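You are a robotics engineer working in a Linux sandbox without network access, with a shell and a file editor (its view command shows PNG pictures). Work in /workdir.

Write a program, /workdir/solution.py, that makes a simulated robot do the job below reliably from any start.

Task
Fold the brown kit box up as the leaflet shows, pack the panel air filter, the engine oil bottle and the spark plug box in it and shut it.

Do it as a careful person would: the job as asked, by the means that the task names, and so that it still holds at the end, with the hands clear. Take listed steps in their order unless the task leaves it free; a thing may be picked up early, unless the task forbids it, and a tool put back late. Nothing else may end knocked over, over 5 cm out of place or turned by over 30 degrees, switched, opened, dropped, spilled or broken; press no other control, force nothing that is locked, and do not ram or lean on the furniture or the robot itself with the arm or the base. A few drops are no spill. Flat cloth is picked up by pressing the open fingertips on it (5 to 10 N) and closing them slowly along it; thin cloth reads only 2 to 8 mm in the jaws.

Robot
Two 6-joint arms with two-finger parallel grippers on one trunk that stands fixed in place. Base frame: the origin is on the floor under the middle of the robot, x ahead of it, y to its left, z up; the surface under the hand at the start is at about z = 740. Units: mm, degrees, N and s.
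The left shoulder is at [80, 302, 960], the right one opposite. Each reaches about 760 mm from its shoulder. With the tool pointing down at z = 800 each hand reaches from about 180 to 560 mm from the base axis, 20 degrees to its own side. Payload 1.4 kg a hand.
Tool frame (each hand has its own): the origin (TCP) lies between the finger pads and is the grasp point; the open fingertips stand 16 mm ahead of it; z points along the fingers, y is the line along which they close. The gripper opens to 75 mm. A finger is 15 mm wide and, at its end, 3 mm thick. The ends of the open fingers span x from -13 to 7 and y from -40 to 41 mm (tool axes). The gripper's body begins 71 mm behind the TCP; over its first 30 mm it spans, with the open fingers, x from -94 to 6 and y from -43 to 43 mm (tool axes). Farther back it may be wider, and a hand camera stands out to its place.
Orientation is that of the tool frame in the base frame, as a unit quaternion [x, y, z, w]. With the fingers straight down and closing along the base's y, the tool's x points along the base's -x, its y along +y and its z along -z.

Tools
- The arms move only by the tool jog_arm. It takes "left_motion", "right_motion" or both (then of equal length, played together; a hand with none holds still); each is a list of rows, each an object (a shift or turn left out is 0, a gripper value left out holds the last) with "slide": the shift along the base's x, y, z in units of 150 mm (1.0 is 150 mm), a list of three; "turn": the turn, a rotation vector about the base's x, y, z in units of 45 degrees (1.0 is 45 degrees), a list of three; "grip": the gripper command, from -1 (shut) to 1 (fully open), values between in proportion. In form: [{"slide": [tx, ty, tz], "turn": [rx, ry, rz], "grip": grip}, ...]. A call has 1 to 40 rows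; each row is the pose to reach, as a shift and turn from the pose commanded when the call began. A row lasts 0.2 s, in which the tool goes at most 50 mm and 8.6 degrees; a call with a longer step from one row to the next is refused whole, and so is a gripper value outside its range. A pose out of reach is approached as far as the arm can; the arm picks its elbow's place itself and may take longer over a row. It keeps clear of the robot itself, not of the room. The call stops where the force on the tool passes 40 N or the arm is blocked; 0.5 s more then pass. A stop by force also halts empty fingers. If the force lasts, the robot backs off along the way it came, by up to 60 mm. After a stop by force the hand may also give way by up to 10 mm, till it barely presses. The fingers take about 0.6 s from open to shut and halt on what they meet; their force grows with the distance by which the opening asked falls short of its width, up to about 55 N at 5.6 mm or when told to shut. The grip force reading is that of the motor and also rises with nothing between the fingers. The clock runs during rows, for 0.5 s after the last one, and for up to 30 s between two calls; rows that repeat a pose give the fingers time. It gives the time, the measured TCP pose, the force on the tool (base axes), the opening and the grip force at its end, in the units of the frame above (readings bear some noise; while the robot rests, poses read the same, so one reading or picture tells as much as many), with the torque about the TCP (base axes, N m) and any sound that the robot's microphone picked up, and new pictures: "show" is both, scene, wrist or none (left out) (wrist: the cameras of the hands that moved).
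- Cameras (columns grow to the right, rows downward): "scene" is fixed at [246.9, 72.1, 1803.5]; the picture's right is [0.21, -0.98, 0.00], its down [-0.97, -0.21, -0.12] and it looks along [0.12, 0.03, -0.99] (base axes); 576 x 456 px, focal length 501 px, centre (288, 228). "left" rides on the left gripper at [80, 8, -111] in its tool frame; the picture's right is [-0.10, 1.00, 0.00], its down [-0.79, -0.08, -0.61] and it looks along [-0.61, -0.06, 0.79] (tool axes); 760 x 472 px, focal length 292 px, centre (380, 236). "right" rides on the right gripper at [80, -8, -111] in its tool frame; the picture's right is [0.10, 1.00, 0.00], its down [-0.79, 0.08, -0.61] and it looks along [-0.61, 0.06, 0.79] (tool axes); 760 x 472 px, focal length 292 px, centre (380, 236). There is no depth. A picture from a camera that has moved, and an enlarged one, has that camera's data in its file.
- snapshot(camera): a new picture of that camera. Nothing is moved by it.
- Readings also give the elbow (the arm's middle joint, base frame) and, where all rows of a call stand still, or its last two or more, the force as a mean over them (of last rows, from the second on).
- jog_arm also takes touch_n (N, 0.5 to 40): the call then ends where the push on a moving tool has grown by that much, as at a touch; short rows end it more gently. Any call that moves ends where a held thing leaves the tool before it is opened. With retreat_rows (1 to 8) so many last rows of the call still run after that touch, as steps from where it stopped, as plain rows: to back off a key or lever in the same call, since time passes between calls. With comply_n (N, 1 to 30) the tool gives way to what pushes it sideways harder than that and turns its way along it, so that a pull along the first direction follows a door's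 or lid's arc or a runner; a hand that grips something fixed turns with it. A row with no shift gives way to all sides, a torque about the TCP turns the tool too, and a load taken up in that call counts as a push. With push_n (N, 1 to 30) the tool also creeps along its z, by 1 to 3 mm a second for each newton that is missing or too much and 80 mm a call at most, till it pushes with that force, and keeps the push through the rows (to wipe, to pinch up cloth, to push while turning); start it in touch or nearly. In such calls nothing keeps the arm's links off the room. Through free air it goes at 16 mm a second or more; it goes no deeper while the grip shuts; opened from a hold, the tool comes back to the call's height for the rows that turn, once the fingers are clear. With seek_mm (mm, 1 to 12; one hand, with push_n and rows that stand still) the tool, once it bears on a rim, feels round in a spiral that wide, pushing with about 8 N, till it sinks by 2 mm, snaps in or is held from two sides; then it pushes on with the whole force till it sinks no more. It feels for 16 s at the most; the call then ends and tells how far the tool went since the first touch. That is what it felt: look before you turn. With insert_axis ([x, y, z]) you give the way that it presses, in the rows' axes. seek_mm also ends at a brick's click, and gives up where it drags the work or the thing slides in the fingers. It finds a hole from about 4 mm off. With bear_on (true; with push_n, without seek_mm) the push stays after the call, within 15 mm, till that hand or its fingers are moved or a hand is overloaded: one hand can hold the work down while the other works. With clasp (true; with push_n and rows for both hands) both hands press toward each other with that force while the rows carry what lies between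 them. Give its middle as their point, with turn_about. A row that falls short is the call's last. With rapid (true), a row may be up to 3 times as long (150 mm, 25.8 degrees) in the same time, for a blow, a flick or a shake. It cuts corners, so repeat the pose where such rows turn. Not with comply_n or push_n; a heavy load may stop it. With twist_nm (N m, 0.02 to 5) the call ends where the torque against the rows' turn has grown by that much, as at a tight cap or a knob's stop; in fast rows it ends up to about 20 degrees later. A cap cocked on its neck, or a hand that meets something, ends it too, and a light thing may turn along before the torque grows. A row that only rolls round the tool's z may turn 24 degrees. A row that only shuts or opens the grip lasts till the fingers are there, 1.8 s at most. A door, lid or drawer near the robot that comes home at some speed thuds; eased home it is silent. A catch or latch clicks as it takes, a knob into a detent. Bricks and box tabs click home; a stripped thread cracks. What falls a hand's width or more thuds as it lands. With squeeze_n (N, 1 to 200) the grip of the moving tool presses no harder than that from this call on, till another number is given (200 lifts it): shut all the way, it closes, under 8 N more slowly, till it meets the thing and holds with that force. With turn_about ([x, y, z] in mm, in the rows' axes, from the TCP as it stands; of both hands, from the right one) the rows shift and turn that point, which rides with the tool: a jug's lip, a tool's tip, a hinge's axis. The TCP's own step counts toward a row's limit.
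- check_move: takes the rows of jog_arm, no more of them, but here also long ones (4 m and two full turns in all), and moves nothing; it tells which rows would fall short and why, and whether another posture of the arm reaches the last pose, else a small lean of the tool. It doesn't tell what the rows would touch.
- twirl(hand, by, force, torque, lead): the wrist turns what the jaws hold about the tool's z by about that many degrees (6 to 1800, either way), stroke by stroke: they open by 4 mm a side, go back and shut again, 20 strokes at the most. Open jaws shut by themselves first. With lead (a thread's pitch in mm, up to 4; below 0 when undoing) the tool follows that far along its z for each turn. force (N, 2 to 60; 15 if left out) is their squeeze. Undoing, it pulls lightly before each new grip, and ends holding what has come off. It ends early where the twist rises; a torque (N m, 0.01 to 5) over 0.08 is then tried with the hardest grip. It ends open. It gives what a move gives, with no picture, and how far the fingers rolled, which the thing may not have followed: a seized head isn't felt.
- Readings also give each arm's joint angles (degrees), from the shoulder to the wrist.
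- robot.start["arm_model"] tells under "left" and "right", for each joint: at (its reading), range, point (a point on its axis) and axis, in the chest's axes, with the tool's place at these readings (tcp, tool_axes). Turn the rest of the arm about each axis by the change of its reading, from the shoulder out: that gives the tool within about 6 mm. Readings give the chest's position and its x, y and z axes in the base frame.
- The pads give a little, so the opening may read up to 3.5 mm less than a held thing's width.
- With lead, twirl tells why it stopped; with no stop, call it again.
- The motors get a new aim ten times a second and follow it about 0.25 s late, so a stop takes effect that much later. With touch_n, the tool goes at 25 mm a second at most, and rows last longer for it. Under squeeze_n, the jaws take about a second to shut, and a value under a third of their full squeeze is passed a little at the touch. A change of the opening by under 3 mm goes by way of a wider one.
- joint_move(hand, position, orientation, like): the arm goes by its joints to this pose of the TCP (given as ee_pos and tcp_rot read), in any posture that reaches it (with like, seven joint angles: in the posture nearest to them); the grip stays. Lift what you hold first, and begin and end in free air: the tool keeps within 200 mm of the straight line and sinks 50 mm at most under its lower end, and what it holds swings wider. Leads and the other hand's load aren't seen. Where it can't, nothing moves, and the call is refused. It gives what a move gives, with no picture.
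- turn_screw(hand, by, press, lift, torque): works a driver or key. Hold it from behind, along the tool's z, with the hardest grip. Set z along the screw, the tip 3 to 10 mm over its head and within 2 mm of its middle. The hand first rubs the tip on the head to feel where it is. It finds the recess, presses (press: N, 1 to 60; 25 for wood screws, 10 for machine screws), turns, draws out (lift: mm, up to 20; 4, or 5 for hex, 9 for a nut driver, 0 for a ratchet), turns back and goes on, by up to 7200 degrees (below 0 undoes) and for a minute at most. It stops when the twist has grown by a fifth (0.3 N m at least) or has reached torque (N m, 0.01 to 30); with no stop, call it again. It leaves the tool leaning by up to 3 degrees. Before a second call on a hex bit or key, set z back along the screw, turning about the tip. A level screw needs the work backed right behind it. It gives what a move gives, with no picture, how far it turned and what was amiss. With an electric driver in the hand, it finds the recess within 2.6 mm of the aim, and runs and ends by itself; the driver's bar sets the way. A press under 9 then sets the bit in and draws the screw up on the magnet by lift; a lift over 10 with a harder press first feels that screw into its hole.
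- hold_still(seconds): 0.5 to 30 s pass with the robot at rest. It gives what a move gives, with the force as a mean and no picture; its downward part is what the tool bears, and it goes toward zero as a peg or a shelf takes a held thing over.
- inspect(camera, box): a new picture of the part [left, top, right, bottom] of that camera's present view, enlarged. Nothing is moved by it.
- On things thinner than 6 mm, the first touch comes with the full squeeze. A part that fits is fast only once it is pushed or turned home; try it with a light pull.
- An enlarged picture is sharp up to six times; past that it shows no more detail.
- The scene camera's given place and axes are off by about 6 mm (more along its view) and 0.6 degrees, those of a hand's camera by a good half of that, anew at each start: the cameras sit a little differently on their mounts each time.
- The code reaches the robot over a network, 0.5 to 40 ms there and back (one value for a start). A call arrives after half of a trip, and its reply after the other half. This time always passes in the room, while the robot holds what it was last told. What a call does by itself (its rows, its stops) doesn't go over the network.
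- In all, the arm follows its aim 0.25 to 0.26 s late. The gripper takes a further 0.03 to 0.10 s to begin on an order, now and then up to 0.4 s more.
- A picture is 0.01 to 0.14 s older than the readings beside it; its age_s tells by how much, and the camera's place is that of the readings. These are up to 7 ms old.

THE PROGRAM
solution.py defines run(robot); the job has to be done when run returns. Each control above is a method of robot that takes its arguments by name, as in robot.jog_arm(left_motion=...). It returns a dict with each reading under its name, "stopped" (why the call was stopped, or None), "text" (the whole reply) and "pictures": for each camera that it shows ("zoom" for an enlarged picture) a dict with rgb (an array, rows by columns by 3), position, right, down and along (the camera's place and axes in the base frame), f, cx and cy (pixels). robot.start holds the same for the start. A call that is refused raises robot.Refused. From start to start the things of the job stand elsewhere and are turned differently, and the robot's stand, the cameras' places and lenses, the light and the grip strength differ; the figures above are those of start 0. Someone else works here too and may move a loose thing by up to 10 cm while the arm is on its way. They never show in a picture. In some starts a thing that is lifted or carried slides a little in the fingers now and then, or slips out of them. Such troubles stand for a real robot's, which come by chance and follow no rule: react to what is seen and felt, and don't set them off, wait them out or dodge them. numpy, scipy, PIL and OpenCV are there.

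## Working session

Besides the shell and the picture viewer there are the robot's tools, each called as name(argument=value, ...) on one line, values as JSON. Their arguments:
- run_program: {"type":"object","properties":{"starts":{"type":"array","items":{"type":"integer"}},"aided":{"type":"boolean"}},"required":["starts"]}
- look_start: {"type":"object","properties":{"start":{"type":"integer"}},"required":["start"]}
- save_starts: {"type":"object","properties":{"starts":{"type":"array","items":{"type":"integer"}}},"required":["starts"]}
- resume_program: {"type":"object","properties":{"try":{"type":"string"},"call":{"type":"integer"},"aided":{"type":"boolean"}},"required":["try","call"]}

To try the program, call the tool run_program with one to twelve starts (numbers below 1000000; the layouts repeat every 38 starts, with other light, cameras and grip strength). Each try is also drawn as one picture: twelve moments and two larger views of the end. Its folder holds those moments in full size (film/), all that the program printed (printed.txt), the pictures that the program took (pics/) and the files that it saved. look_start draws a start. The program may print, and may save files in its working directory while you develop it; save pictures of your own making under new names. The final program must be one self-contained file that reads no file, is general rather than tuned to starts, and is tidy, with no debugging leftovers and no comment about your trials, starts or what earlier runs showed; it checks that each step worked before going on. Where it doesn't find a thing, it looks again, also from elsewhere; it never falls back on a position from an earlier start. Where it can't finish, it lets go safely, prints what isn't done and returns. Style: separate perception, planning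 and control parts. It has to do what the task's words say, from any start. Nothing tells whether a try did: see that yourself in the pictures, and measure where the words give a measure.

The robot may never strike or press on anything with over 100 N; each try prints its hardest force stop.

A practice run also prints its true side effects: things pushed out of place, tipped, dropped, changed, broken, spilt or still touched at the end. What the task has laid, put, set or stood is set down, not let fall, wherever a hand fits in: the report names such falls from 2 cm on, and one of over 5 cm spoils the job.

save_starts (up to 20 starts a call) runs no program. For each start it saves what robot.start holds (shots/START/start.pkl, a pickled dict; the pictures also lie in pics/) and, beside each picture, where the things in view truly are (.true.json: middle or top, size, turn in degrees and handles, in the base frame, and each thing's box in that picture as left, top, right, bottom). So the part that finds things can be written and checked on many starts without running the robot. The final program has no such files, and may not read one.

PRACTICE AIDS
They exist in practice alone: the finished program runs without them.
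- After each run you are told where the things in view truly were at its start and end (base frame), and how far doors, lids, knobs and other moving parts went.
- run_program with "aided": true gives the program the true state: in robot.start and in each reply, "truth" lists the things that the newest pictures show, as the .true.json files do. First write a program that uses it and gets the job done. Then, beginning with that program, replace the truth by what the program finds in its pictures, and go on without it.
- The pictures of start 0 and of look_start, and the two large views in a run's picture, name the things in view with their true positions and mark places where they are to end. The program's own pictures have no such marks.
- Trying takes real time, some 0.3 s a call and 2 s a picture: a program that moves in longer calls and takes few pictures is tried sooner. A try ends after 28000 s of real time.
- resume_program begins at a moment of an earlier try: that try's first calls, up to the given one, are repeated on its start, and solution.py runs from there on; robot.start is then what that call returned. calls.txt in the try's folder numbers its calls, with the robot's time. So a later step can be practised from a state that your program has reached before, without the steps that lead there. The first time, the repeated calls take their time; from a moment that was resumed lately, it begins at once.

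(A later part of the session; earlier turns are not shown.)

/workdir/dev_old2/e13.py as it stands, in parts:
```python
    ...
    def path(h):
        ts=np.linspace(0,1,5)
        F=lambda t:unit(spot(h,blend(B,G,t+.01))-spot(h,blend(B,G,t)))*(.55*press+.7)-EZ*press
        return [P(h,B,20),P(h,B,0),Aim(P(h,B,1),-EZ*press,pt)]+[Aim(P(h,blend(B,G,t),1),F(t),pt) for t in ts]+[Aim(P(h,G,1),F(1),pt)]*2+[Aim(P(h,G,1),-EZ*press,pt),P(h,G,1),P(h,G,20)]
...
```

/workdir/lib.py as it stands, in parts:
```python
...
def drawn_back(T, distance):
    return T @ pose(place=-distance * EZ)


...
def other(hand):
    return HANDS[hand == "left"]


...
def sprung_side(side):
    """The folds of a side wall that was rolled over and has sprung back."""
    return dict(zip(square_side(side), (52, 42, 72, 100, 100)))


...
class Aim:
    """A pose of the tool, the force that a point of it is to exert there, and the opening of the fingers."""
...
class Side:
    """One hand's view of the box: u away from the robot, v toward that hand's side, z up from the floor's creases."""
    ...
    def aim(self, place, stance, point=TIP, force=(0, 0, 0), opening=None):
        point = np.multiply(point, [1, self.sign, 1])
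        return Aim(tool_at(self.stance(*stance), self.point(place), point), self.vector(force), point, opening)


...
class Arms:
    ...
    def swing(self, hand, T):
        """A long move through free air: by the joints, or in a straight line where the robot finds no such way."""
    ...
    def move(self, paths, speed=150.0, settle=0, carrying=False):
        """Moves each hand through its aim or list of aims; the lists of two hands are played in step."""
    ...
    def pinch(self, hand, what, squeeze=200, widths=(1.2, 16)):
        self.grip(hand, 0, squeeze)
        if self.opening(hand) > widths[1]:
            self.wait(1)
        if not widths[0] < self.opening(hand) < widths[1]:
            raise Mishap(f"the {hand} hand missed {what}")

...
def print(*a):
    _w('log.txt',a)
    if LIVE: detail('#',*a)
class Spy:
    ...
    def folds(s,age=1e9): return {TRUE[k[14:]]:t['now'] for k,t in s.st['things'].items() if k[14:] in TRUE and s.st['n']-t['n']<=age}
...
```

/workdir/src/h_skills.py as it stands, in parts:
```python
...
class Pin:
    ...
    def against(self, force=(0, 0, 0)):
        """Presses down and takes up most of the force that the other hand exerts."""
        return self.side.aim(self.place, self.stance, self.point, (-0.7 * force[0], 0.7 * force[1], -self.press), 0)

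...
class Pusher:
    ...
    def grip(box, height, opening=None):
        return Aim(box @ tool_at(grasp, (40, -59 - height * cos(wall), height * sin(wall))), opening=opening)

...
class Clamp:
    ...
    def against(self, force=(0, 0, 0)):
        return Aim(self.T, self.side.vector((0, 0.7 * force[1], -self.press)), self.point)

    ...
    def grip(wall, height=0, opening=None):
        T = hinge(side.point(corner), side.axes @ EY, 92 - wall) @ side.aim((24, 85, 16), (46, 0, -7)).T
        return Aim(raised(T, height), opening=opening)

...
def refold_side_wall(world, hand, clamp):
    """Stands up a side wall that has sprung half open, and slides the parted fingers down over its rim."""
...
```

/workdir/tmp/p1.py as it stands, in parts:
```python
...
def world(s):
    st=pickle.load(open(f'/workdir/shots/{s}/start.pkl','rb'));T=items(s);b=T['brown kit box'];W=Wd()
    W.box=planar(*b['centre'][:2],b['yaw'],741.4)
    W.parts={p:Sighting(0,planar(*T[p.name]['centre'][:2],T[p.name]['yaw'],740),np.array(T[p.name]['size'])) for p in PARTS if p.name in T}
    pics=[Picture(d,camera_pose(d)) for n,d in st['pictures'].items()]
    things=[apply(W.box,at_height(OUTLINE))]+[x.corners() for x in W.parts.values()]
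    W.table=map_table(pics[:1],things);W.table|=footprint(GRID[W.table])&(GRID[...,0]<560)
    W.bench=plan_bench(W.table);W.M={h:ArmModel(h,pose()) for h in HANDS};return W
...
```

```bash
cd /workdir && grep -n "roll the left" runs/113_start7003/log.txt; n=$(grep "roll the left" runs/113_start7003/log.txt | head -1 | cut -d' ' -f1); awk -v n=$n '$1>=n && $1<=n+45' runs/113_start7003/detail.txt | cut -c1-230
```

```text
22:263 371s roll the left side wall over
264 clamp_back_ear SW r[30 84 104]F[0 0 -2]o0.0 
265 clamp_back_ear r[33 86 30]F[3 -2 -1]o9.9 
266 clamp_back_ear r[33 86 29]F[1 -1 0]o2.8 RBe=97
267 clamp_back_ear r[24 84 17]F[-2 1 0]o2.8 B=92 x=437 y=-1
268 clamp_back_ear r[25 84 17]F[-2 1 0]o2.1 
269 fold_side_wall r[23 85 16]F[1 -1 -6]o2.1 B=87
270 right_front_wall SW l[-67 93 104]F[3 -1 -1]o0.0 r[23 85 17]F[0 0 -7]o2.1 
271 right_front_wall l[-61 43 30]F[4 -1 -2]o7.4 r[23 85 17]F[0 0 -7]o2.1 F=84 x=435
272 right_front_wall l[-59 42 30]F[1 0 -1]o2.3 r[23 85 17]F[1 -1 -8]o2.1 F=89
273 right_front_wall l[-59 42 30]F[1 0 -1]o40.5 r[23 85 17]F[1 0 -7]o2.1 F=84
274 right_front_wall l[-60 95 104]F[0 0 2]o40.5 r[23 85 17]F[1 -1 -8]o2.1 
275 get_under_side_wall SW l[0 250 60]F[-1 0 -2]o40.5 r[23 85 17]F[0 -1 -8]o2.1 
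277 get_under_side_wall l[0 240 10]F[1 0 -1]o0.0 r[24 90 31]F[-2 2 2]o2.1 Ro=2 RBe=94 B=84 x=438 z=757 yaw=-92 tilt=6
278 get_under_side_wall l[0 201 10]F[0 0 0]o0.0 r[24 90 31]F[-2 2 3]o2.1 
279 get_under_side_wall l[0 200 10]F[2 -1 -1]o0.0 r[22 86 16]F[2 -2 -9]o2.1 B=88 Lo=9 Lt=5 Li=4 x=440 y=1 z=742 tilt=0
281 roll_side_wall l[-2 84 102]F[1 -2 3]o0.0 r[23 84 16]F[1 -1 -11]o2.1 Lo=91 Lt=9 Li=8
282 roll_side_wall l[-3 71 90]F[3 -1 -2]o17.9 r[23 84 16]F[0 -1 -8]o2.1 RBe=96 Lt=30 Li=13
283 roll_side_wall l[-1 74 69]F[2 0 -2]o52.0 r[24 85 16]F[1 0 -10]o2.1 Lt=59
284 roll_side_wall l[-1 74 49]F[2 0 -3]o55.9 r[24 87 16]F[1 -1 -6]o2.1 LFe=100 Lt=82 Li=22
285 roll_side_wall l[0 73 42]F[3 -1 -4]o48.1 r[24 87 16]F[1 0 -7]o2.1 Lt=78 Li=39
286 roll_side_wall l[3 80 29]F[0 1 -4]o29.2 r[24 87 16]F[2 -2 -8]o2.1 F=86 LFe=93 LBe=94 Lt=95 Li=52 y=-1
287 roll_side_wall l[2 84 30]F[-1 0 -1]o16.1 r[24 87 16]F[2 -2 -8]o2.3 F=84 Lt=80 Li=86
288 seat_tabs l[2 86 30]F[1 -1 0]o8.7 r[24 87 16]F[1 -1 -8]o2.3 LFe=90 LBe=90 Lt=68 Li=112
289 seat_tabs l[0 87 32]F[-6 5 7]o8.7 r[24 86 16]F[1 -1 -9]o2.1 x=437 yaw=-90
290 seat_tabs l[0 87 31]F[-4 3 5]o8.7 r[24 86 16]F[1 0 -8]o2.1 
291 seat_tabs l[-1 89 20]F[13 -3 -28]o9.0 r[24 86 16]F[0 0 -8]o2.1 Lt=81 Li=100
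292 seat_tabs l[-7 92 10]F[2 0 -5]o20.0 r[24 86 16]F[-1 0 -7]o2.1 
293 seat_tabs l[0 90 75]F[4 -1 0]o20.0 r[24 86 16]F[1 0 -7]o2.1 
294 press_rim l[-30 120 129]F[-3 2 1]o0.0 r[24 86 16]F[0 0 -8]o2.1 Lt=89
295 leave l[-30 120 129]F[-2 1 0]o0.0 r[26 84 19]F[3 -3 -2]o2.1 RBe=98
296 leave l[-30 120 129]F[-2 1 0]o0.0 r[27 85 19]F[1 -1 -1]o36.1 Ro=0
297 leave l[-30 120 129]F[-2 1 1]o0.0 r[-2 81 95]F[-3 2 1]o36.1 Li=91
298 rest SW r[-2 81 95]F[-1 2 1]o36.1 
299 rest SW 
300 rest r[-182 361 258]F[0 0 0]o0.0 
304 clamp_side_wall SW l[-28 89 100]F[2 -3 1]o0.0 
305 clamp_side_wall l[7 90 22]F[2 -1 -1]o49.9 
306 clamp_side_wall l[8 89 21]F[1 -1 0]o9.2 y=-3
307 get_under_side_wall SW l[8 89 21]F[2 -1 0]o9.2 r[0 250 59]F[1 1 -2]o0.0 
```

```bash
cd /workdir && cat src/c_box.py && sed -n 60,176p src/e_fit.py && sed -n '355,358p' runs/113_start7004/calls.txt | cut -c1-600
```

```text
# ======================================================================================================
# Models: the box and the parts
# ======================================================================================================
# The box's frame lies in the middle of its floor, x toward its right wall and y toward the lid.

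CARD = 2.8
WALL, LID, TUCK = 58.0, 114.5, 52.3
TABS = 2  # on each inner wall
WALL_UP, EAR_IN = 62, 80  # the least angles of a wall that is up and of an ear that is in
WALL_LEANING = 30  # the least angle from which a wall that was up can be drawn upright
LOWERED_GAPE, SHUT_GAPE = 55, 4  # the widest gapes of a lid whose wings are in and of one that is shut


class Panel(NamedTuple):
    parent: str
    crease: tuple
    axis: np.ndarray
    outline: np.ndarray


def mirrored(half):
    return np.array(half + [(-x, y) for x, y in half[::-1]], float)


def build_panels():
    notched = [(4, -107), (9.7, -112.3), (11.2, -117.4), (90, -117.4), (90, -59)]
    rounded = [(77.8, 231.5), (77.8, 262), (75.8, 270), (70.3, 278), (63.7, 282.2), (56, 283.8)]
    panels = {"floor": Panel("", (0, 0, 0), EX, mirrored([(93.2, -59), (93.2, 59)])),
              "front": Panel("floor", (0, -59, 0), -EX, mirrored(notched)),
              "back": Panel("floor", (0, 59, 0), EX, mirrored([(90, 59), (90, 117)])),
              "lid": Panel("back", (0, 117, 0), EX, mirrored([(82, 117), (82, 231.5)])),
              "tuck": Panel("lid", (0, 231.5, 0), EX, mirrored(rounded))}
    ear = [(90, 62.7), (141.4, 62.7), (145.3, 66.4), (145.3, 99.4), (120, 113.4), (90, 115.3)]
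    wing = [(82, 120.3), (91, 121.8), (98.5, 125.4), (107, 132.4), (115.6, 142.3), (123.2, 154), (131.3, 168.5),
            (131.3, 208.4), (82, 226)]
    for side, s in (("left ", -1), ("right ", 1)):
        for name, parent, x, outline in (
                ("front ear", "front", 90, [(x, -y) for x, y in ear[::-1]]),
                ("back ear", "back", 90, ear),
                ("wing", "lid", 82, wing),
                ("outer", "floor", 93.2, [(93.2, -60.7), (151.2, -60.7), (151.2, 60.7), (93.2, 60.7)]),
                ("rim", side + "outer", 151.2, [(151.2, -56.6), (158, -56.6), (158, 56.6), (151.2, 56.6)]),
                ("inner", side + "rim", 158, [(158, -56.6), (214.9, -53.4), (214.9, 53.4), (158, 56.6)])):
            panels[side + name] = Panel(parent, (s * x, 0, 0), -s * EY, (np.array(outline, float) * [s, 1])[::s])
    return panels


def build_outline():
    """The cut edge of the flat blank."""
    flank = [(90.5, -117.4), (91.5, -115.3), (120, -113.4), (145.3, -99.4), (145.3, -66.4), (141.4, -62.7),
             (100, -62.7), (100, -60.7), (152.6, -60.7), (152.6, -56.6), (214.9, -53.4), (214.9, -43),
             (218, -40.5), (218, -22), (214.9, -19)]
    return mirrored([(4, -107), (9.7, -112.3), (11.2, -117.4)] + flank + [(x, -y) for x, y in flank[::-1]]
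                    + [(83, 117.6)] + PANELS["right wing"].outline.tolist() + [(82.9, 232.3)]
                    + PANELS["tuck"].outline[:6].tolist())


PANELS = build_panels()
OUTLINE = build_outline()


def panel_poses(box, folds):
    """The pose of each panel, given the angle of each crease; a panel keeps its coordinates of the flat blank."""
    poses = {}
    for name, panel in PANELS.items():
        poses[name] = poses.get(panel.parent, box) @ hinge(panel.crease, panel.axis, folds.get(name, 0))
    return poses


def panel_corners(box, folds):
    return [apply(T, at_height(PANELS[name].outline)) for name, T in panel_poses(box, folds).items()]


def gape_of(folds):
    """The angle by which the lid stands open."""
    return 181 - folds["back"] - folds["lid"]


def side_stands(folds, side):
    return folds[side + " outer"] > 80


def square_side(side):
    return {f"{side} {name}": 90 for name in ("outer", "rim", "inner", "front ear", "back ear")}


def sprung_side(side):
    """The folds of a side wall that was rolled over and has sprung back."""
    return dict(zip(square_side(side), (52, 42, 72, 100, 100)))


class Part(NamedTuple):
    """A thing to pack."""
    name: str
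    size: tuple  # of its coloured body
    rounding: float  # of that body's edges
    cap: float  # how far its cap stands out
    slot: float  # its place to the left in the box
    patch: float  # the area of its colour that can't be put down to another part


PARTS = (Part("panel air filter", (72, 48, 20), 6, 0, 44, 400),
         Part("engine oil bottle", (70, 44, 24), 10, 18, -46, 200),
         Part("spark plug box", (85, 24, 24), 3, 0, -2, 600))


        ground = picture.on_plane(np.dstack(np.meshgrid(range(columns), range(rows))), TABLE)
        over_table = sample(np.float32(distance_from(~table) > 12), (ground[..., :2] - GRID[0, 0]) / CELL)
        cardlike = over_table * (0.3 + 0.7 * picture.mask("card")) - 1.3 * picture.mask("table")
        self.cardlike = np.ascontiguousarray(cv2.blur(cardlike, (self.SHRINK,) * 2)[::self.SHRINK, ::self.SHRINK])

    def cover(self, corners):
        """The area of card less that of bare table which the panels cover, in square millimetres."""
        shape = np.zeros_like(self.cardlike)
        pixels = np.int32(self.picture.project(np.concatenate(corners)) * 16 / self.SHRINK)
        for outline in np.split(pixels, np.cumsum([len(each) for each in corners[:-1]])):
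            cv2.fillPoly(shape, [outline], 1, shift=4)
        return np.vdot(shape, self.cardlike) * self.cell_area

    def visible_edges(self, poses):
        """The edge points in view, leaving out flat creases: their numbers, and their places on the faces that show."""
        into = np.linalg.inv(poses)
        eyes = into[:, :3] @ self.picture.camera[:, 3]
        points = EDGE_POINTS + CARD / 2 * np.sign(eyes[EDGE_OWNERS, 2:]) * EZ
        rays = (place_on_panels(poses, EDGE_OWNERS, points) - self.picture.camera[:3, 3]) @ poses[:, :3, :3]
        shares = -eyes[:, 2:] / (rays[..., 2] + 1e-9)
        hit = panel_at(eyes[:, None] + shares[..., None] * rays) == np.arange(len(poses))[:, None]
        hidden = (hit & (0 < shares) & (shares < 0.998)).any(0)
        level = (poses[EDGE_OWNERS, :3, 2] * poses[EDGE_NEIGHBOURS, :3, 2]).sum(1) > 0.8
        shown = np.flatnonzero(~hidden & ~(level & (EDGE_NEIGHBOURS >= 0)))
        return shown, points[shown]

    def match(self, poses, reach):
        """For the edge points in view: panel, place on it, the pixel of the best edge nearby, normal and strength."""
        shown, points = self.visible_edges(poses)
        owners = EDGE_OWNERS[shown]
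        pixels, onward = (self.picture.project(place_on_panels(poses, owners, each))
                          for each in (points, points + np.cross(EZ, EDGE_NORMALS[shown])))
        along = unit(onward - pixels)
        across, steps = along[:, ::-1] * [-1, 1], np.arange(-reach, reach + 0.1, 0.5)
        lines = pixels[:, None] + steps[:, None] * across[:, None]
        slope = sum(sign * sample(self.picture.light, lines + (sign * across + k * along)[:, None])
                    for sign in (0.7, -0.7) for k in (-2, 0, 2)) / 3
        inside = sample(np.ones(self.picture.light.shape[:2], "f4")[6:, 6:], lines - 3) == 1
        contrast = np.linalg.norm(slope, axis=2) * inside / (1 + (steps / reach) ** 2)
        best = contrast.argmax(1)
        return owners, points, lines[range(len(best)), best], across, np.tanh((contrast.max(1) / 0.12) ** 2)


def cover(views, state):
    corners = panel_corners(*unpack(state))
    return sum(view.cover(corners) for view in views)


def edge_strengths(views, state):
    poses = stacked_poses(state)
    return np.concatenate([view.match(poses, 3)[-1] for view in views])


def likeness(views, state):
    return cover(views, state) + 8 * EDGE_STEP * (edge_strengths(views, state) - 0.45).sum()


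def shift_to_cover(views, state):
    """Slides and turns the box till it covers the card in the pictures best."""
    moves, best = np.eye(3, len(state)) * [[1], [1], [0.5]], cover(views, state)
    for step in (32, 16, 8, 4):
        while True:
            neighbours = state + step * np.r_[moves, -moves]
            covers = [cover(views, each) for each in neighbours]
            if max(covers) <= best:
                break
            best, state = max(covers), neighbours[np.argmax(covers)]
    return state


def fit_edges(views, state, reaches):
    """Draws the box's edges onto those in the pictures. Each picture may shift a little, the first one least."""
    loose = np.isin(CREASES, loose_creases(state))
    start = x = np.r_[state[:3], np.where(loose, state[3:], 90), np.zeros(2 * len(views))]
    spread = np.r_[20, 20, 10, np.where(loose, 5, 0.05), 0.05, 0.05, np.full(2 * len(views) - 2, 0.5)]

    def misfit(x):
        poses, shifts = stacked_poses(x[:len(state)]), x[len(state):].reshape(-1, 2)
        gaps = [((view.picture.project(place_on_panels(poses, owners, points)) + shift - pixels) * normals).sum(1)
                for view, shift, (owners, points, pixels, normals, _) in zip(views, shifts, matches)]
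        gaps = np.concatenate(gaps)
        return np.r_[weights * gaps / np.hypot(1, gaps / (0.3 * reach)), (x - start) / spread]

    for reach in reaches:
        matches = [view.match(stacked_poses(x[:len(state)]), reach) for view in views]
        weights = np.concatenate([match[-1] for match in matches])
        x = least_squares(misfit, x, x_scale=spread, max_nfev=8).x
    return x[:len(state)]


def scan_crease(views, state, name):
    """Tries one crease at all angles; it is changed only where that fits clearly better."""
    at_crease = np.arange(len(state)) == 3 + CREASES.index(name)
    candidates = [np.where(at_crease, angle, state) for angle in range(0, 121, 6)]
    best = max(candidates, key=lambda each: likeness(views, each))
    return best if likeness(views, best) > likeness(views, state) + 200 else state


def fit_box(pictures, table, box, folds, expected):
    """The box's pose, its folds and the share of its edges that is seen.

    The expected folds may have come about wholly, by half or not at all.
    """
    views, fits = [BoxView(picture, table, box) for picture in pictures], []
    for share in (1, 0.5, 0) if expected else (1,):
        angles = [folds[name] + share * (expected.get(name, folds[name]) - folds[name]) for name in CREASES]
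        places = [shift_to_cover(views, np.r_[box[:2, 3], yaw_of(box) + turn, angles])
                  for turn in (0, 45, -45, 90, -90)]
        state = max(places, key=lambda each: cover(views, each) - 30 * abs(each[2] - yaw_of(box)))
        state = fit_edges(views, state, (14, 8, 5))
        for name in filter(loose_creases(state).__contains__, expected):
            state = scan_crease(views, state, name)
        fits.append(fit_edges(views, state, (8, 5, 4)))
    state = max(fits, key=lambda each: likeness(views, each))
    return *unpack(state), edge_strengths(views, state).mean()


355 473.2 s jog_arm
356 474.5 s jog_arm
357 475.4 s jog_arm
358 476.5 s jog_arm
```

```bash
cd /workdir && cp -r src src_113 && ./ed <<'E'
sub('''        arms.pinch(hand, "the side wall")
        arms.move({hand: grip(33)})
        arms.grip(hand, 0, squeeze)
        with contextlib.suppress(Mishap):
            arms.move(''','''        arms.pinch(hand, "the side wall")
        with contextlib.suppress(Mishap):
            arms.move({hand: grip(33)})
            arms.grip(hand, 0, squeeze)
            arms.move(''')
sub('''    arms.swing(hand, drawn_back(path[0].T, 70))
    arms.move({hand: Aim(drawn_back(path[0].T, 40), opening=44)''','''    world.folds |= sprung_side(hand)  # what the next look is to test for, besides a wall that stands
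    arms.swing(hand, drawn_back(path[0].T, 70))
    arms.move({hand: Aim(drawn_back(path[0].T, 40), opening=44)''')
sub('''        refold_side_wall(world, hand, clamp)
        world.folds |= sprung_side(hand)
''','''        refold_side_wall(world, hand, clamp)
''')
E
cat mk; ./mk 'USE_TRUTH=False; RESUME=("113_start7004",372); STOP_AT="pack"'
```

```text
#!/bin/bash
# usage: ./mk 'python settings' [extra files]   |   ./mk final
cd /workdir
if [ "$1" = final ]; then cat src/*.py > solution.py; else s="$1"; shift; (cat src/*.py dev/harness.py "$@"; echo "$s") > solution.py; fi
(cat src/*.py dev/harness.py dev/geom.py) > lib.py
python3 -c "import solution" && python3 -m pyflakes solution.py 2>/dev/null | head
```

resume_program(try="113_start7004", call=372, aided=true)

```text
start 7004: the program ran to its end; ended at 649 s after 104 calls; force stops 4, the hardest at 50 N; side effects: none; picture: runs/114_start7004/film.png
truly, at the start (base frame, mm): brown kit box middle [327.0, -94.0, 741.0], turned -92.0 degrees; panel air filter middle [264.0, 256.0, 750.0], turned 151.0 degrees; brown kit box inside top [331.0, -94.0, 743.0], turned -92.0 degrees; engine oil bottle middle [401.0, -337.0, 752.0], turned -144.0 degrees; spark plug box middle [424.0, 191.0, 752.0], turned -59.0 degrees; brown kit box left inner wall middle [333.0, 93.0, 741.0], turned to 0.0 degrees (shut 90.0, open 0.0); brown kit box left wall top middle [332.0, 61.0, 741.0], turned to 0.0 degrees (shut 90.0, open 0.0); brown kit box left outer wall middle [331.0, 28.0, 741.0], turned to -0.0 degrees (shut 90.0, open 0.0); brown kit box left front ear middle [244.0, 25.0, 741.0], turned to -0.0 degrees (shut 90.0, open 0.0); brown kit box left back ear middle [417.0, 19.0, 741.0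], turned to 0.0 degrees (shut 90.0, open 0.0); brown kit box front wall middle [239.0, -91.0, 741.0], turned to 0.0 degrees (shut 90.0, open 0.0); brown kit box right outer wall middle [323.0, -216.0, 741.0], turned to -0.0 degrees (shut 90.0, open 0.0); brown kit box right front ear middle [236.0, -207.0, 741.0], turned to -0.0 degrees (shut 90.0, open 0.0); brown kit box right wall top middle [322.0, -249.0, 741.0], turned to 0.0 degrees (shut 90.0, open 0.0); brown kit box back wall middle [415.0, -97.0, 741.0], turned to -0.0 degrees (shut 90.0, open 0.0); brown kit box right back ear middle [410.0, -213.0, 741.0], turned to 0.0 degrees (shut 90.0, open 0.0)
truly, at the end (base frame, mm): brown kit box middle [421.0, -3.0, 741.0], turned -89.0 degrees; panel air filter middle [403.0, 455.0, 750.0], turned -167.0 degrees; brown kit box inside top [425.0, -3.0, 743.0], turned -89.0 degrees; engine oil bottle middle [376.0, -532.0, 752.0], turned 162.0 degrees; spark plug box middle [570.0, 264.0, 752.0], turned -1.0 degrees; brown kit box right wall top middle [422.0, -94.0, 799.0], turned to 93.5 degrees (shut 90.0, open 0.0); brown kit box right front ear middle [387.0, -94.0, 771.0], turned to 89.5 degrees (shut 90.0, open 0.0); brown kit box left wall top middle [419.0, 87.0, 800.0], turned to 90.1 degrees (shut 90.0, open 0.0); brown kit box left front ear middle [384.0, 86.0, 771.0], turned to 89.5 degrees (shut 90.0, open 0.0); brown kit box right lid wing middle [491.0, -106.0, 858.0], turned to 0.0 degrees (shut 90.0, open 0.0); brown kit box left lid wing middle [488.0, 101.0, 858.0], turned to 0.0 degrees (shut 90.0, open 0.0); brown kit box right outer wall middle [422.0, -97.0, 771.0], turned to 89.5 degrees (shut 90.0, open 0.0); brown kit box left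 outer wall middle [419.0, 90.0, 771.0], turned to 89.5 degrees (shut 90.0, open 0.0); brown kit box right inner wall middle [422.0, -90.0, 771.0], turned to 85.8 degrees (shut 90.0, open 0.0); brown kit box left inner wall middle [419.0, 83.0, 771.0], turned to 89.2 degrees (shut 90.0, open 0.0); brown kit box right back ear middle [457.0, -93.0, 771.0], turned to 89.5 degrees (shut 90.0, open 0.0)
truly, parts that move: brown kit box left inner wall turns from 90 (shut) to 0 (open) degrees: 0 at the start, 0 to 110.8 on the way, 89.2 at the end; brown kit box left wall top turns from 90 (shut) to 0 (open) degrees: 0 at the start, 0 to 106 on the way, 90.1 at the end; brown kit box left outer wall turns from 90 (shut) to 0 (open) degrees: -0 at the start, -0 to 90.8 on the way, 89.5 at the end; brown kit box left front ear turns from 90 (shut) to 0 (open) degrees: -0 at the start, -16.7 to 172 on the way, 89.5 at the end; brown kit box left back ear turns from 90 (shut) to 0 (open) degrees: 0 at the start, -3.3 to 171.9 on the way, 89.5 at the end; brown kit box front wall turns from 90 (shut) to 0 (open) degrees: 0 at the start, 0 to 142.3 on the way, 85.5 at the end; brown kit box right outer wall turns from 90 (shut) to 0 (open) degrees: -0 at the start, -0 to 91.2 on the way, 89.5 at the end; brown kit box right front ear turns from 90 (shut) to 0 (open) degrees: -0 at the start, -16.7 to 172 on the way, 89.5 at the end
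```

```bash
cd /workdir && cat runs/114_start7004/log.txt; awk '$1>=398 && $1<=440' runs/114_start7004/detail.txt | cut -c1-200
```

```text
372 495s roll the left side wall over
Trying to roll the left side wall over: stopped in row 1 (left hand): the force on the tool passed its limit at 50 N (the readings are from after the stop); the commanded pose is now the measured one
 true (440.7,-14.6,-93.8) F=84 B=76 LFe=102 LBe=101 Lo=51 Lt=53 Li=42 RFe=102 RBe=98 | err (0.1,-0.4,0.1) Lt=-9 Li=10 q0.91
 true (440.7,-14.6,-93.8) F=84 B=76 LFe=102 LBe=101 Lo=51 Lt=53 Li=42 RFe=102 RBe=98 | err (0.0,-0.4,0.0) Lt=-10 Li=11 q0.94
402 531s turn the box to face the robot
 true (426.6,-1.5,-90.4) F=84 B=73 LFe=102 LBe=101 Lo=51 Lt=53 Li=42 RFe=102 RBe=98 | err (-0.2,-0.2,0.1) Lt=-8 Li=9 q0.93
414 553s roll the left side wall over
 NOTE 431 heard click, click
 true (424.9,-3.6,-89.0) F=85 B=85 LFe=90 LBe=90 Lo=90 Lt=90 Li=89 RFe=101 RBe=98 | err (-0.1,0.1,-0.1) q0.95
443 596s roll the right side wall over
 change 0.001
 NOTE 463 heard click, click
 true (425.6,-3.0,-89.2) F=86 B=86 LFe=90 LBe=90 Lo=90 Lt=90 Li=89 RFe=90 RBe=90 Ro=90 Rt=94 Ri=86 | err (-0.1,-0.5,-0.1) Rt=-3 Ri=4 q0.91
475 644s pack the panel air filter
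end call 475 clock 644 real 224
403 carry_box SW r[-67 39 110]F[2 -2 -1]o0.0 
404 carry_box r[-66 40 89]F[0 0 -2]o60.1 
405 carry_box r[-61 40 30]F[1 1 -2]o60.1 
406 carry_box r[-62 40 30]F[0 0 -1]o2.3 
407 carry_box r[-74 31 31]F[-3 0 1]o2.3 B=73 x=422 y=-2 yaw=-90
408 carry_box r[-65 40 30]F[-2 1 1]o49.9 
409 carry_box r[-69 39 121]F[0 0 2]o49.9 
410 rest SW 
411 rest r[-187 360 258]F[1 0 0]o0.0 
415 clamp_back_ear SW r[28 85 103]F[3 -2 0]o0.0 
416 clamp_back_ear r[32 87 27]F[3 -2 0]o10.1 
417 clamp_back_ear r[33 86 27]F[2 -1 -1]o2.7 RBe=97
418 clamp_back_ear r[27 82 19]F[-2 0 0]o2.7 F=86 RFe=104 B=90 RBe=99 x=419 yaw=-88
419 clamp_back_ear r[27 83 19]F[-1 1 0]o2.0 
420 refold_side_wall SW l[-40 173 66]F[0 0 -2]o0.0 r[27 84 19]F[-1 2 0]o2.0 
421 refold_side_wall l[-22 150 58]F[1 0 -3]o44.5 r[26 85 19]F[1 1 -8]o2.0 RFe=102 B=85
422 refold_side_wall l[0 78 50]F[3 -3 -1]o44.5 r[27 85 19]F[1 2 -7]o2.0 Li=49 Lt=62 Lo=82 x=417
423 refold_side_wall l[-2 88 55]F[-3 1 3]o24.6 r[27 86 19]F[1 0 -9]o2.0 Li=58 Lt=64 LFe=88 LBe=90 RBe=101 x=415 y=-5 yaw=-86
424 refold_side_wall l[0 85 53]F[2 -1 -1]o22.2 r[27 86 19]F[1 1 -7]o2.0 Li=60 Lt=71 Lo=85
425 refold_side_wall l[2 83 44]F[1 -2 -2]o21.8 r[27 86 19]F[1 0 -8]o2.0 Li=64 Lt=84 Lo=88
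426 refold_side_wall l[3 83 36]F[-1 0 -4]o21.8 r[27 86 19]F[2 0 -9]o2.0 Li=70 Lt=87
427 refold_side_wall l[7 82 37]F[-2 1 -1]o28.5 r[29 86 21]F[0 0 -1]o2.0 Li=78 Lt=74 RBe=99 x=419 yaw=-88
428 seat_tabs l[6 85 37]F[2 -2 -5]o8.6 r[29 86 21]F[0 0 -2]o2.0 Li=111 Lt=69 Lo=90 LFe=90 y=-7
429 seat_tabs l[6 86 37]F[-4 4 -6]o8.6 r[29 86 21]F[1 1 -2]o2.0 
430 seat_tabs l[7 86 36]F[-1 2 -4]o9.0 r[29 86 21]F[1 0 -2]o2.0 
431 seat_tabs l[10 87 33]F[5 -2 -12]o9.4 r[29 87 21]F[-1 0 0]o2.0 Li=95 Lt=86
432 seat_tabs l[4 89 27]F[1 0 -3]o20.3 r[29 86 21]F[0 0 0]o2.0 x=421 y=-5
433 seat_tabs l[-4 93 72]F[3 -1 0]o20.3 r[29 86 21]F[0 0 -1]o2.0 
434 press_rim l[-35 123 127]F[-2 1 1]o0.0 r[29 86 21]F[0 0 -1]o2.0 Lt=90
435 leave l[-35 124 127]F[-1 1 1]o0.0 r[27 84 20]F[1 -2 -2]o2.0 
436 leave l[-35 124 127]F[-2 1 1]o0.0 r[27 83 20]F[1 -1 -1]o35.9 
437 leave l[-35 124 127]F[-3 1 0]o0.0 r[-2 81 97]F[-3 2 1]o35.9 Li=89
438 rest SW r[-3 81 97]F[-1 1 2]o35.9 
439 rest SW 
440 rest r[-186 359 258]F[1 1 1]o0.0 
```

```bash
cd /workdir && sed -n 1,75p src/h_skills.py | head -100; grep -n "class Side" -A42 src/*.py | cut -d- -f3- | head -60
```

```text
# ======================================================================================================
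# Control: handling the parts
# ======================================================================================================

def sight_part(world, part, hand, above):
    """Finds a part with the camera of the hand above it; if need be, from nearer the robot or from the side."""
    for shift in ((0, 0, 0), (-60, 0, 0), (-20, -70 * SIDE[hand], 30)):
        world.arms.move({hand: pose(place=shift) @ above})
        if seen := find_part(world.snapshot(hand), part):
            return seen
    raise Mishap(f"the {part.name} isn't under the hand")


def take_part(world, part, hand, frame, hold):
    """Looks at a part once more from just above it and grips it. Gives the frame that it was taken in."""
    arms, above = world.arms, raised(frame @ hold, HOVER)
    arms.swing(hand, above)
    arms.grip(hand, 75)
    world.parts[part] = seen = sight_part(world, part, hand, above)
    found = min((seen.pose, seen.pose @ planar(0, 0, 180)), key=lambda T: apart(T, frame)[1])
    if apart(found, frame).max() > 25 or not arms.model[hand].reaches(found @ hold, 1):
        raise Mishap(f"the {part.name} has moved")
    arms.move({hand: [raised(found @ hold, seen.size[2] + 8), found @ hold]})
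    arms.pinch(hand, f"the {part.name}", PART_SQUEEZE, (seen.size[1] - 6, seen.size[1] + 6))
    return found


def carry_part(world, part, hand, path, pile=0):
    """Takes the held part along a path and sets it down at the end, if need be on a pile of up to the given height.

    If the way is blocked, it is set down again at the start.
    """
    arms, width, passed = world.arms, world.arms.opening(hand), [world.arms.goal[hand].T]
    try:
        for T in path[:-1]:
            arms.move({hand: T}, carrying=True)
            passed.append(T)
        for aim in (12, 0):
            arms.move({hand: raised(path[-1], aim)}, speed=70, carrying=True)
            height = arms.where(hand)[2, 3] - path[-1][2, 3]
            if height > aim + 5:
                break
        if height > pile + 7:
            raise Mishap(f"something lies under the {part.name}")
    except Mishap:
        if arms.opening(hand) > width - 4:
            arms.move({hand: passed[::-1]}, speed=100, carrying=True)
        raise
    if height > 7:
        arms.move({hand: raised(path[-1], height)}, carrying=True)
    arms.grip(hand, width + 8)
    arms.move({hand: raised(path[-1], 80)})


def carrying_height(world):
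    return 12 + max(seen.size[2] for seen in world.parts.values())


def pull_part(world, part):
    plan = plan_pull(world.arms.model, world.parts[part])
    if plan is None:
        raise Mishap(f"the {part.name} is out of reach")
    (hand, start, end), arms = plan, world.arms
    arms.swing(hand, drawn_back(raised(start, 25), 45))
    arms.move({hand: Aim(raised(start, 15), opening=0)})
    level = arms.feel_table({hand: start})[hand] + 3
    arms.move({hand: [raised(start, level), raised(end, level)]}, speed=70)
    arms.move({hand: [raised(blend(end, start, 0.2), height) for height in (10, 60)]})


def park_part(world, part):
    """Lays a part down beside the place of work, turned so that it can be packed from there."""
    plan = plan_parking(world.arms.model, world.parts[part], taken_cells(world, part))
    if plan is None:
        return pull_part(world, part)
src/f_plan.py:23:class Side:
    """One hand's view of the box: u away from the robot, v toward that hand's side, z up from the floor's creases."""

    def __init__(self, box, hand):
        yaw = yaw_of(box)
        self.hand, self.sign = hand, SIDE[hand]
        self.axes, self.centre = rot(EZ, yaw - 90 * round(yaw / 90)), box[:3, 3]

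    def vector(self, v):
        return self.axes @ np.multiply(v, [1, self.sign, 1])

    def point(self, place):
        return self.centre + self.vector(place)

    def stance(self, pitch=0, lean=0, turn=0, roll=0, nod=0):
        """Pitch and nod point the fingers away from the robot, lean points them inward, roll is about them."""
        s = -self.sign
        tilt = rot(EY, -nod) @ rot(EX, s * lean) @ rot(EY, -pitch)
        return self.axes @ rot(EZ, s * turn) @ tilt @ rot(EZ, s * roll) @ DOWN

    def tipped(self, T, v, angle):
        """A pose tipped outward about a line along u on the table."""
        return hinge(self.point((0, v, 0)), -self.sign * self.vector(EX), angle) @ T

    def aim(self, place, stance, point=TIP, force=(0, 0, 0), opening=None):
        point = np.multiply(point, [1, self.sign, 1])
        return Aim(tool_at(self.stance(*stance), self.point(place), point), self.vector(force), point, opening)


SIDE_LIMIT = 470  # how far to the side a hand goes of its own choice, since walls may stand beside the table
REST = {hand: Side(pose(), hand).aim((240, 360, 1000), (25, 0, 12)).T for hand in HANDS}


def viewing_pose(model, target, tilt, turn=0, roll=0, distance=300):
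    """A pose within reach from which the hand's camera has a target in view beyond the fingertips."""
    away = np.subtract(target, SHOULDER[model.hand])
    heading = np.degrees(np.arctan2(away[1], away[0]))
    for share, back in itertools.product((1, 0.7, 0.4, 0), range(0, 260, 10)):
        R = rot(EZ, heading + share * turn) @ rot(EY, -tilt) @ rot(EZ, share * (roll - turn)) @ DOWN
        T = tool_at(R, target - back * rot(EZ, heading)[:, 0], (80 - 0.353 * distance, 0, 0.936 * distance - 111))
        T[2, 3] = max(T[2, 3], TABLE + 110)
        if model.reaches(T, 8) and abs(apply(T, HAND_CORNERS)[:, 1]).max() < SIDE_LIMIT:
            return T
```

```bash
cd /workdir && ./ed <<'E'
sub('''def refold_side_wall(world, hand, clamp):''','''def straddle_side_wall(world, hand):
    """Sets the parted fingers over a side wall that stands, so that it can't spring open."""
    T = Side(world.box, hand).aim((0, 87, 32), (34, 0)).T
    world.arms.swing(hand, drawn_back(T, 85))
    world.arms.move({hand: [Aim(drawn_back(T, 60), opening=50)] * 3 + [T, Aim(T, opening=20)]}, settle=2)


def refold_side_wall(world, hand, clamp):''')
sub('''    clamp = (clamp_side_wall if other_stands else clamp_back_ear)(world, other(hand))
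    if world.folds[hand + " rim"] + world.folds[hand + " inner"] > 25:
''','''    if stood:
        world.folds |= sprung_side(hand)  # what the next look is to test for, besides a wall that stands
        straddle_side_wall(world, hand)
    clamp = (clamp_side_wall if other_stands else clamp_back_ear)(world, other(hand))
    if stood:
        arms.move({clamp.hand: clamp.against()})
    elif world.folds[hand + " rim"] + world.folds[hand + " inner"] > 25:
''')
sub('''    world.folds |= sprung_side(hand)  # what the next look is to test for, besides a wall that stands
    arms.swing(hand, drawn_back(path[0].T, 70))''','''    arms.swing(hand, drawn_back(path[0].T, 70))''')
E
./mk 'USE_TRUTH=False; RESUME=("113_start7004",372); STOP_AT="pack"'
```

```text
(no output)
```

resume_program(try="113_start7004", call=372, aided=true)

```text
start 7004: the program ran to its end; ended at 592 s after 57 calls; force stops 2, the hardest at 48 N; side effects: none; picture: runs/115_start7004/film.png
truly, at the start (base frame, mm): brown kit box middle [327.0, -94.0, 741.0], turned -92.0 degrees; panel air filter middle [264.0, 256.0, 750.0], turned 151.0 degrees; brown kit box inside top [331.0, -94.0, 743.0], turned -92.0 degrees; engine oil bottle middle [401.0, -337.0, 752.0], turned -144.0 degrees; spark plug box middle [424.0, 191.0, 752.0], turned -59.0 degrees; brown kit box left inner wall middle [333.0, 93.0, 741.0], turned to 0.0 degrees (shut 90.0, open 0.0); brown kit box left wall top middle [332.0, 61.0, 741.0], turned to 0.0 degrees (shut 90.0, open 0.0); brown kit box left outer wall middle [331.0, 28.0, 741.0], turned to -0.0 degrees (shut 90.0, open 0.0); brown kit box left front ear middle [244.0, 25.0, 741.0], turned to -0.0 degrees (shut 90.0, open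 0.0); brown kit box left back ear middle [417.0, 19.0, 741.0], turned to 0.0 degrees (shut 90.0, open 0.0); brown kit box front wall middle [239.0, -91.0, 741.0], turned to 0.0 degrees (shut 90.0, open 0.0); brown kit box right outer wall middle [323.0, -216.0, 741.0], turned to -0.0 degrees (shut 90.0, open 0.0); brown kit box right front ear middle [236.0, -207.0, 741.0], turned to -0.0 degrees (shut 90.0, open 0.0); brown kit box right wall top middle [322.0, -249.0, 741.0], turned to 0.0 degrees (shut 90.0, open 0.0); brown kit box back wall middle [415.0, -97.0, 741.0], turned to -0.0 degrees (shut 90.0, open 0.0); brown kit box right back ear middle [410.0, -213.0, 741.0], turned to 0.0 degrees (shut 90.0, open 0.0)
truly, at the end (base frame, mm): brown kit box middle [425.0, -3.0, 741.0], turned -90.0 degrees; panel air filter middle [403.0, 455.0, 750.0], turned -167.0 degrees; brown kit box inside top [429.0, -2.0, 743.0], turned -90.0 degrees; engine oil bottle middle [376.0, -532.0, 752.0], turned 162.0 degrees; spark plug box middle [570.0, 264.0, 752.0], turned -1.0 degrees; brown kit box right wall top middle [425.0, -93.0, 799.0], turned to 92.9 degrees (shut 90.0, open 0.0); brown kit box right front ear middle [390.0, -93.0, 771.0], turned to 89.5 degrees (shut 90.0, open 0.0); brown kit box left wall top middle [424.0, 88.0, 800.0], turned to 88.4 degrees (shut 90.0, open 0.0); brown kit box left front ear middle [390.0, 87.0, 771.0], turned to 89.5 degrees (shut 90.0, open 0.0); brown kit box right lid wing middle [495.0, -106.0, 858.0], turned to 0.0 degrees (shut 90.0, open 0.0); brown kit box left lid wing middle [494.0, 101.0, 858.0], turned to 0.0 degrees (shut 90.0, open 0.0); brown kit box right outer wall middle [425.0, -96.0, 771.0], turned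 to 89.5 degrees (shut 90.0, open 0.0); brown kit box left outer wall middle [424.0, 91.0, 771.0], turned to 89.5 degrees (shut 90.0, open 0.0); brown kit box right inner wall middle [425.0, -89.0, 771.0], turned to 86.4 degrees (shut 90.0, open 0.0); brown kit box left inner wall middle [424.0, 84.0, 771.0], turned to 90.9 degrees (shut 90.0, open 0.0); brown kit box right back ear middle [460.0, -92.0, 771.0], turned to 89.5 degrees (shut 90.0, open 0.0)
truly, parts that move: brown kit box left inner wall turns from 90 (shut) to 0 (open) degrees: 0 at the start, 0 to 112.7 on the way, 90.9 at the end; brown kit box left wall top turns from 90 (shut) to 0 (open) degrees: 0 at the start, 0 to 89.9 on the way, 88.4 at the end; brown kit box left outer wall turns from 90 (shut) to 0 (open) degrees: -0 at the start, -0 to 90.4 on the way, 89.5 at the end; brown kit box left front ear turns from 90 (shut) to 0 (open) degrees: -0 at the start, -0 to 90 on the way, 89.5 at the end; brown kit box left back ear turns from 90 (shut) to 0 (open) degrees: 0 at the start, 0 to 90 on the way, 89.5 at the end; brown kit box front wall turns from 90 (shut) to 0 (open) degrees: 0 at the start, 0 to 86.3 on the way, 86.3 at the end; brown kit box right outer wall turns from 90 (shut) to 0 (open) degrees: -0 at the start, -0 to 91 on the way, 89.5 at the end; brown kit box right front ear turns from 90 (shut) to 0 (open) degrees: -0 at the start, -0 to 104.6 on the way, 89.5 at the end
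```

```bash
cd /workdir && cat runs/115_start7004/log.txt | cut -c1-150; ./mk 'USE_TRUTH=False'; python3 -c "
print([38*(300+i*3)+l for i,l in enumerate(range(0,36,3))])
print([38*(400+i*3)+l for i,l in enumerate(range(1,37,3))])
print([38*(500+i*3)+l for i,l in enumerate(range(2,38,3))])"
```

```text
372 495s roll the left side wall over
 NOTE 384 heard click, click
 true (427.8,-3.2,-89.7) F=86 B=84 LFe=90 LBe=90 Lo=90 Lt=89 Li=90 RFe=102 RBe=98 | err (-0.1,0.2,-0.1) q0.95
396 532s roll the right side wall over
 change 0.001
 NOTE 416 heard click, click
 true (429.6,-2.4,-89.9) F=86 B=86 LFe=90 LBe=90 Lo=90 Lt=88 Li=91 RFe=90 RBe=90 Ro=90 Rt=93 Ri=86 | err (-0.2,-0.2,0.0) Ri=4 q0.91
428 587s pack the panel air filter
end call 428 clock 587 real 135
[11400, 11517, 11634, 11751, 11868, 11985, 12102, 12219, 12336, 12453, 12570, 12687]
[15201, 15318, 15435, 15552, 15669, 15786, 15903, 16020, 16137, 16254, 16371, 16488]
[19002, 19119, 19236, 19353, 19470, 19587, 19704, 19821, 19938, 20055, 20172, 20289]
```

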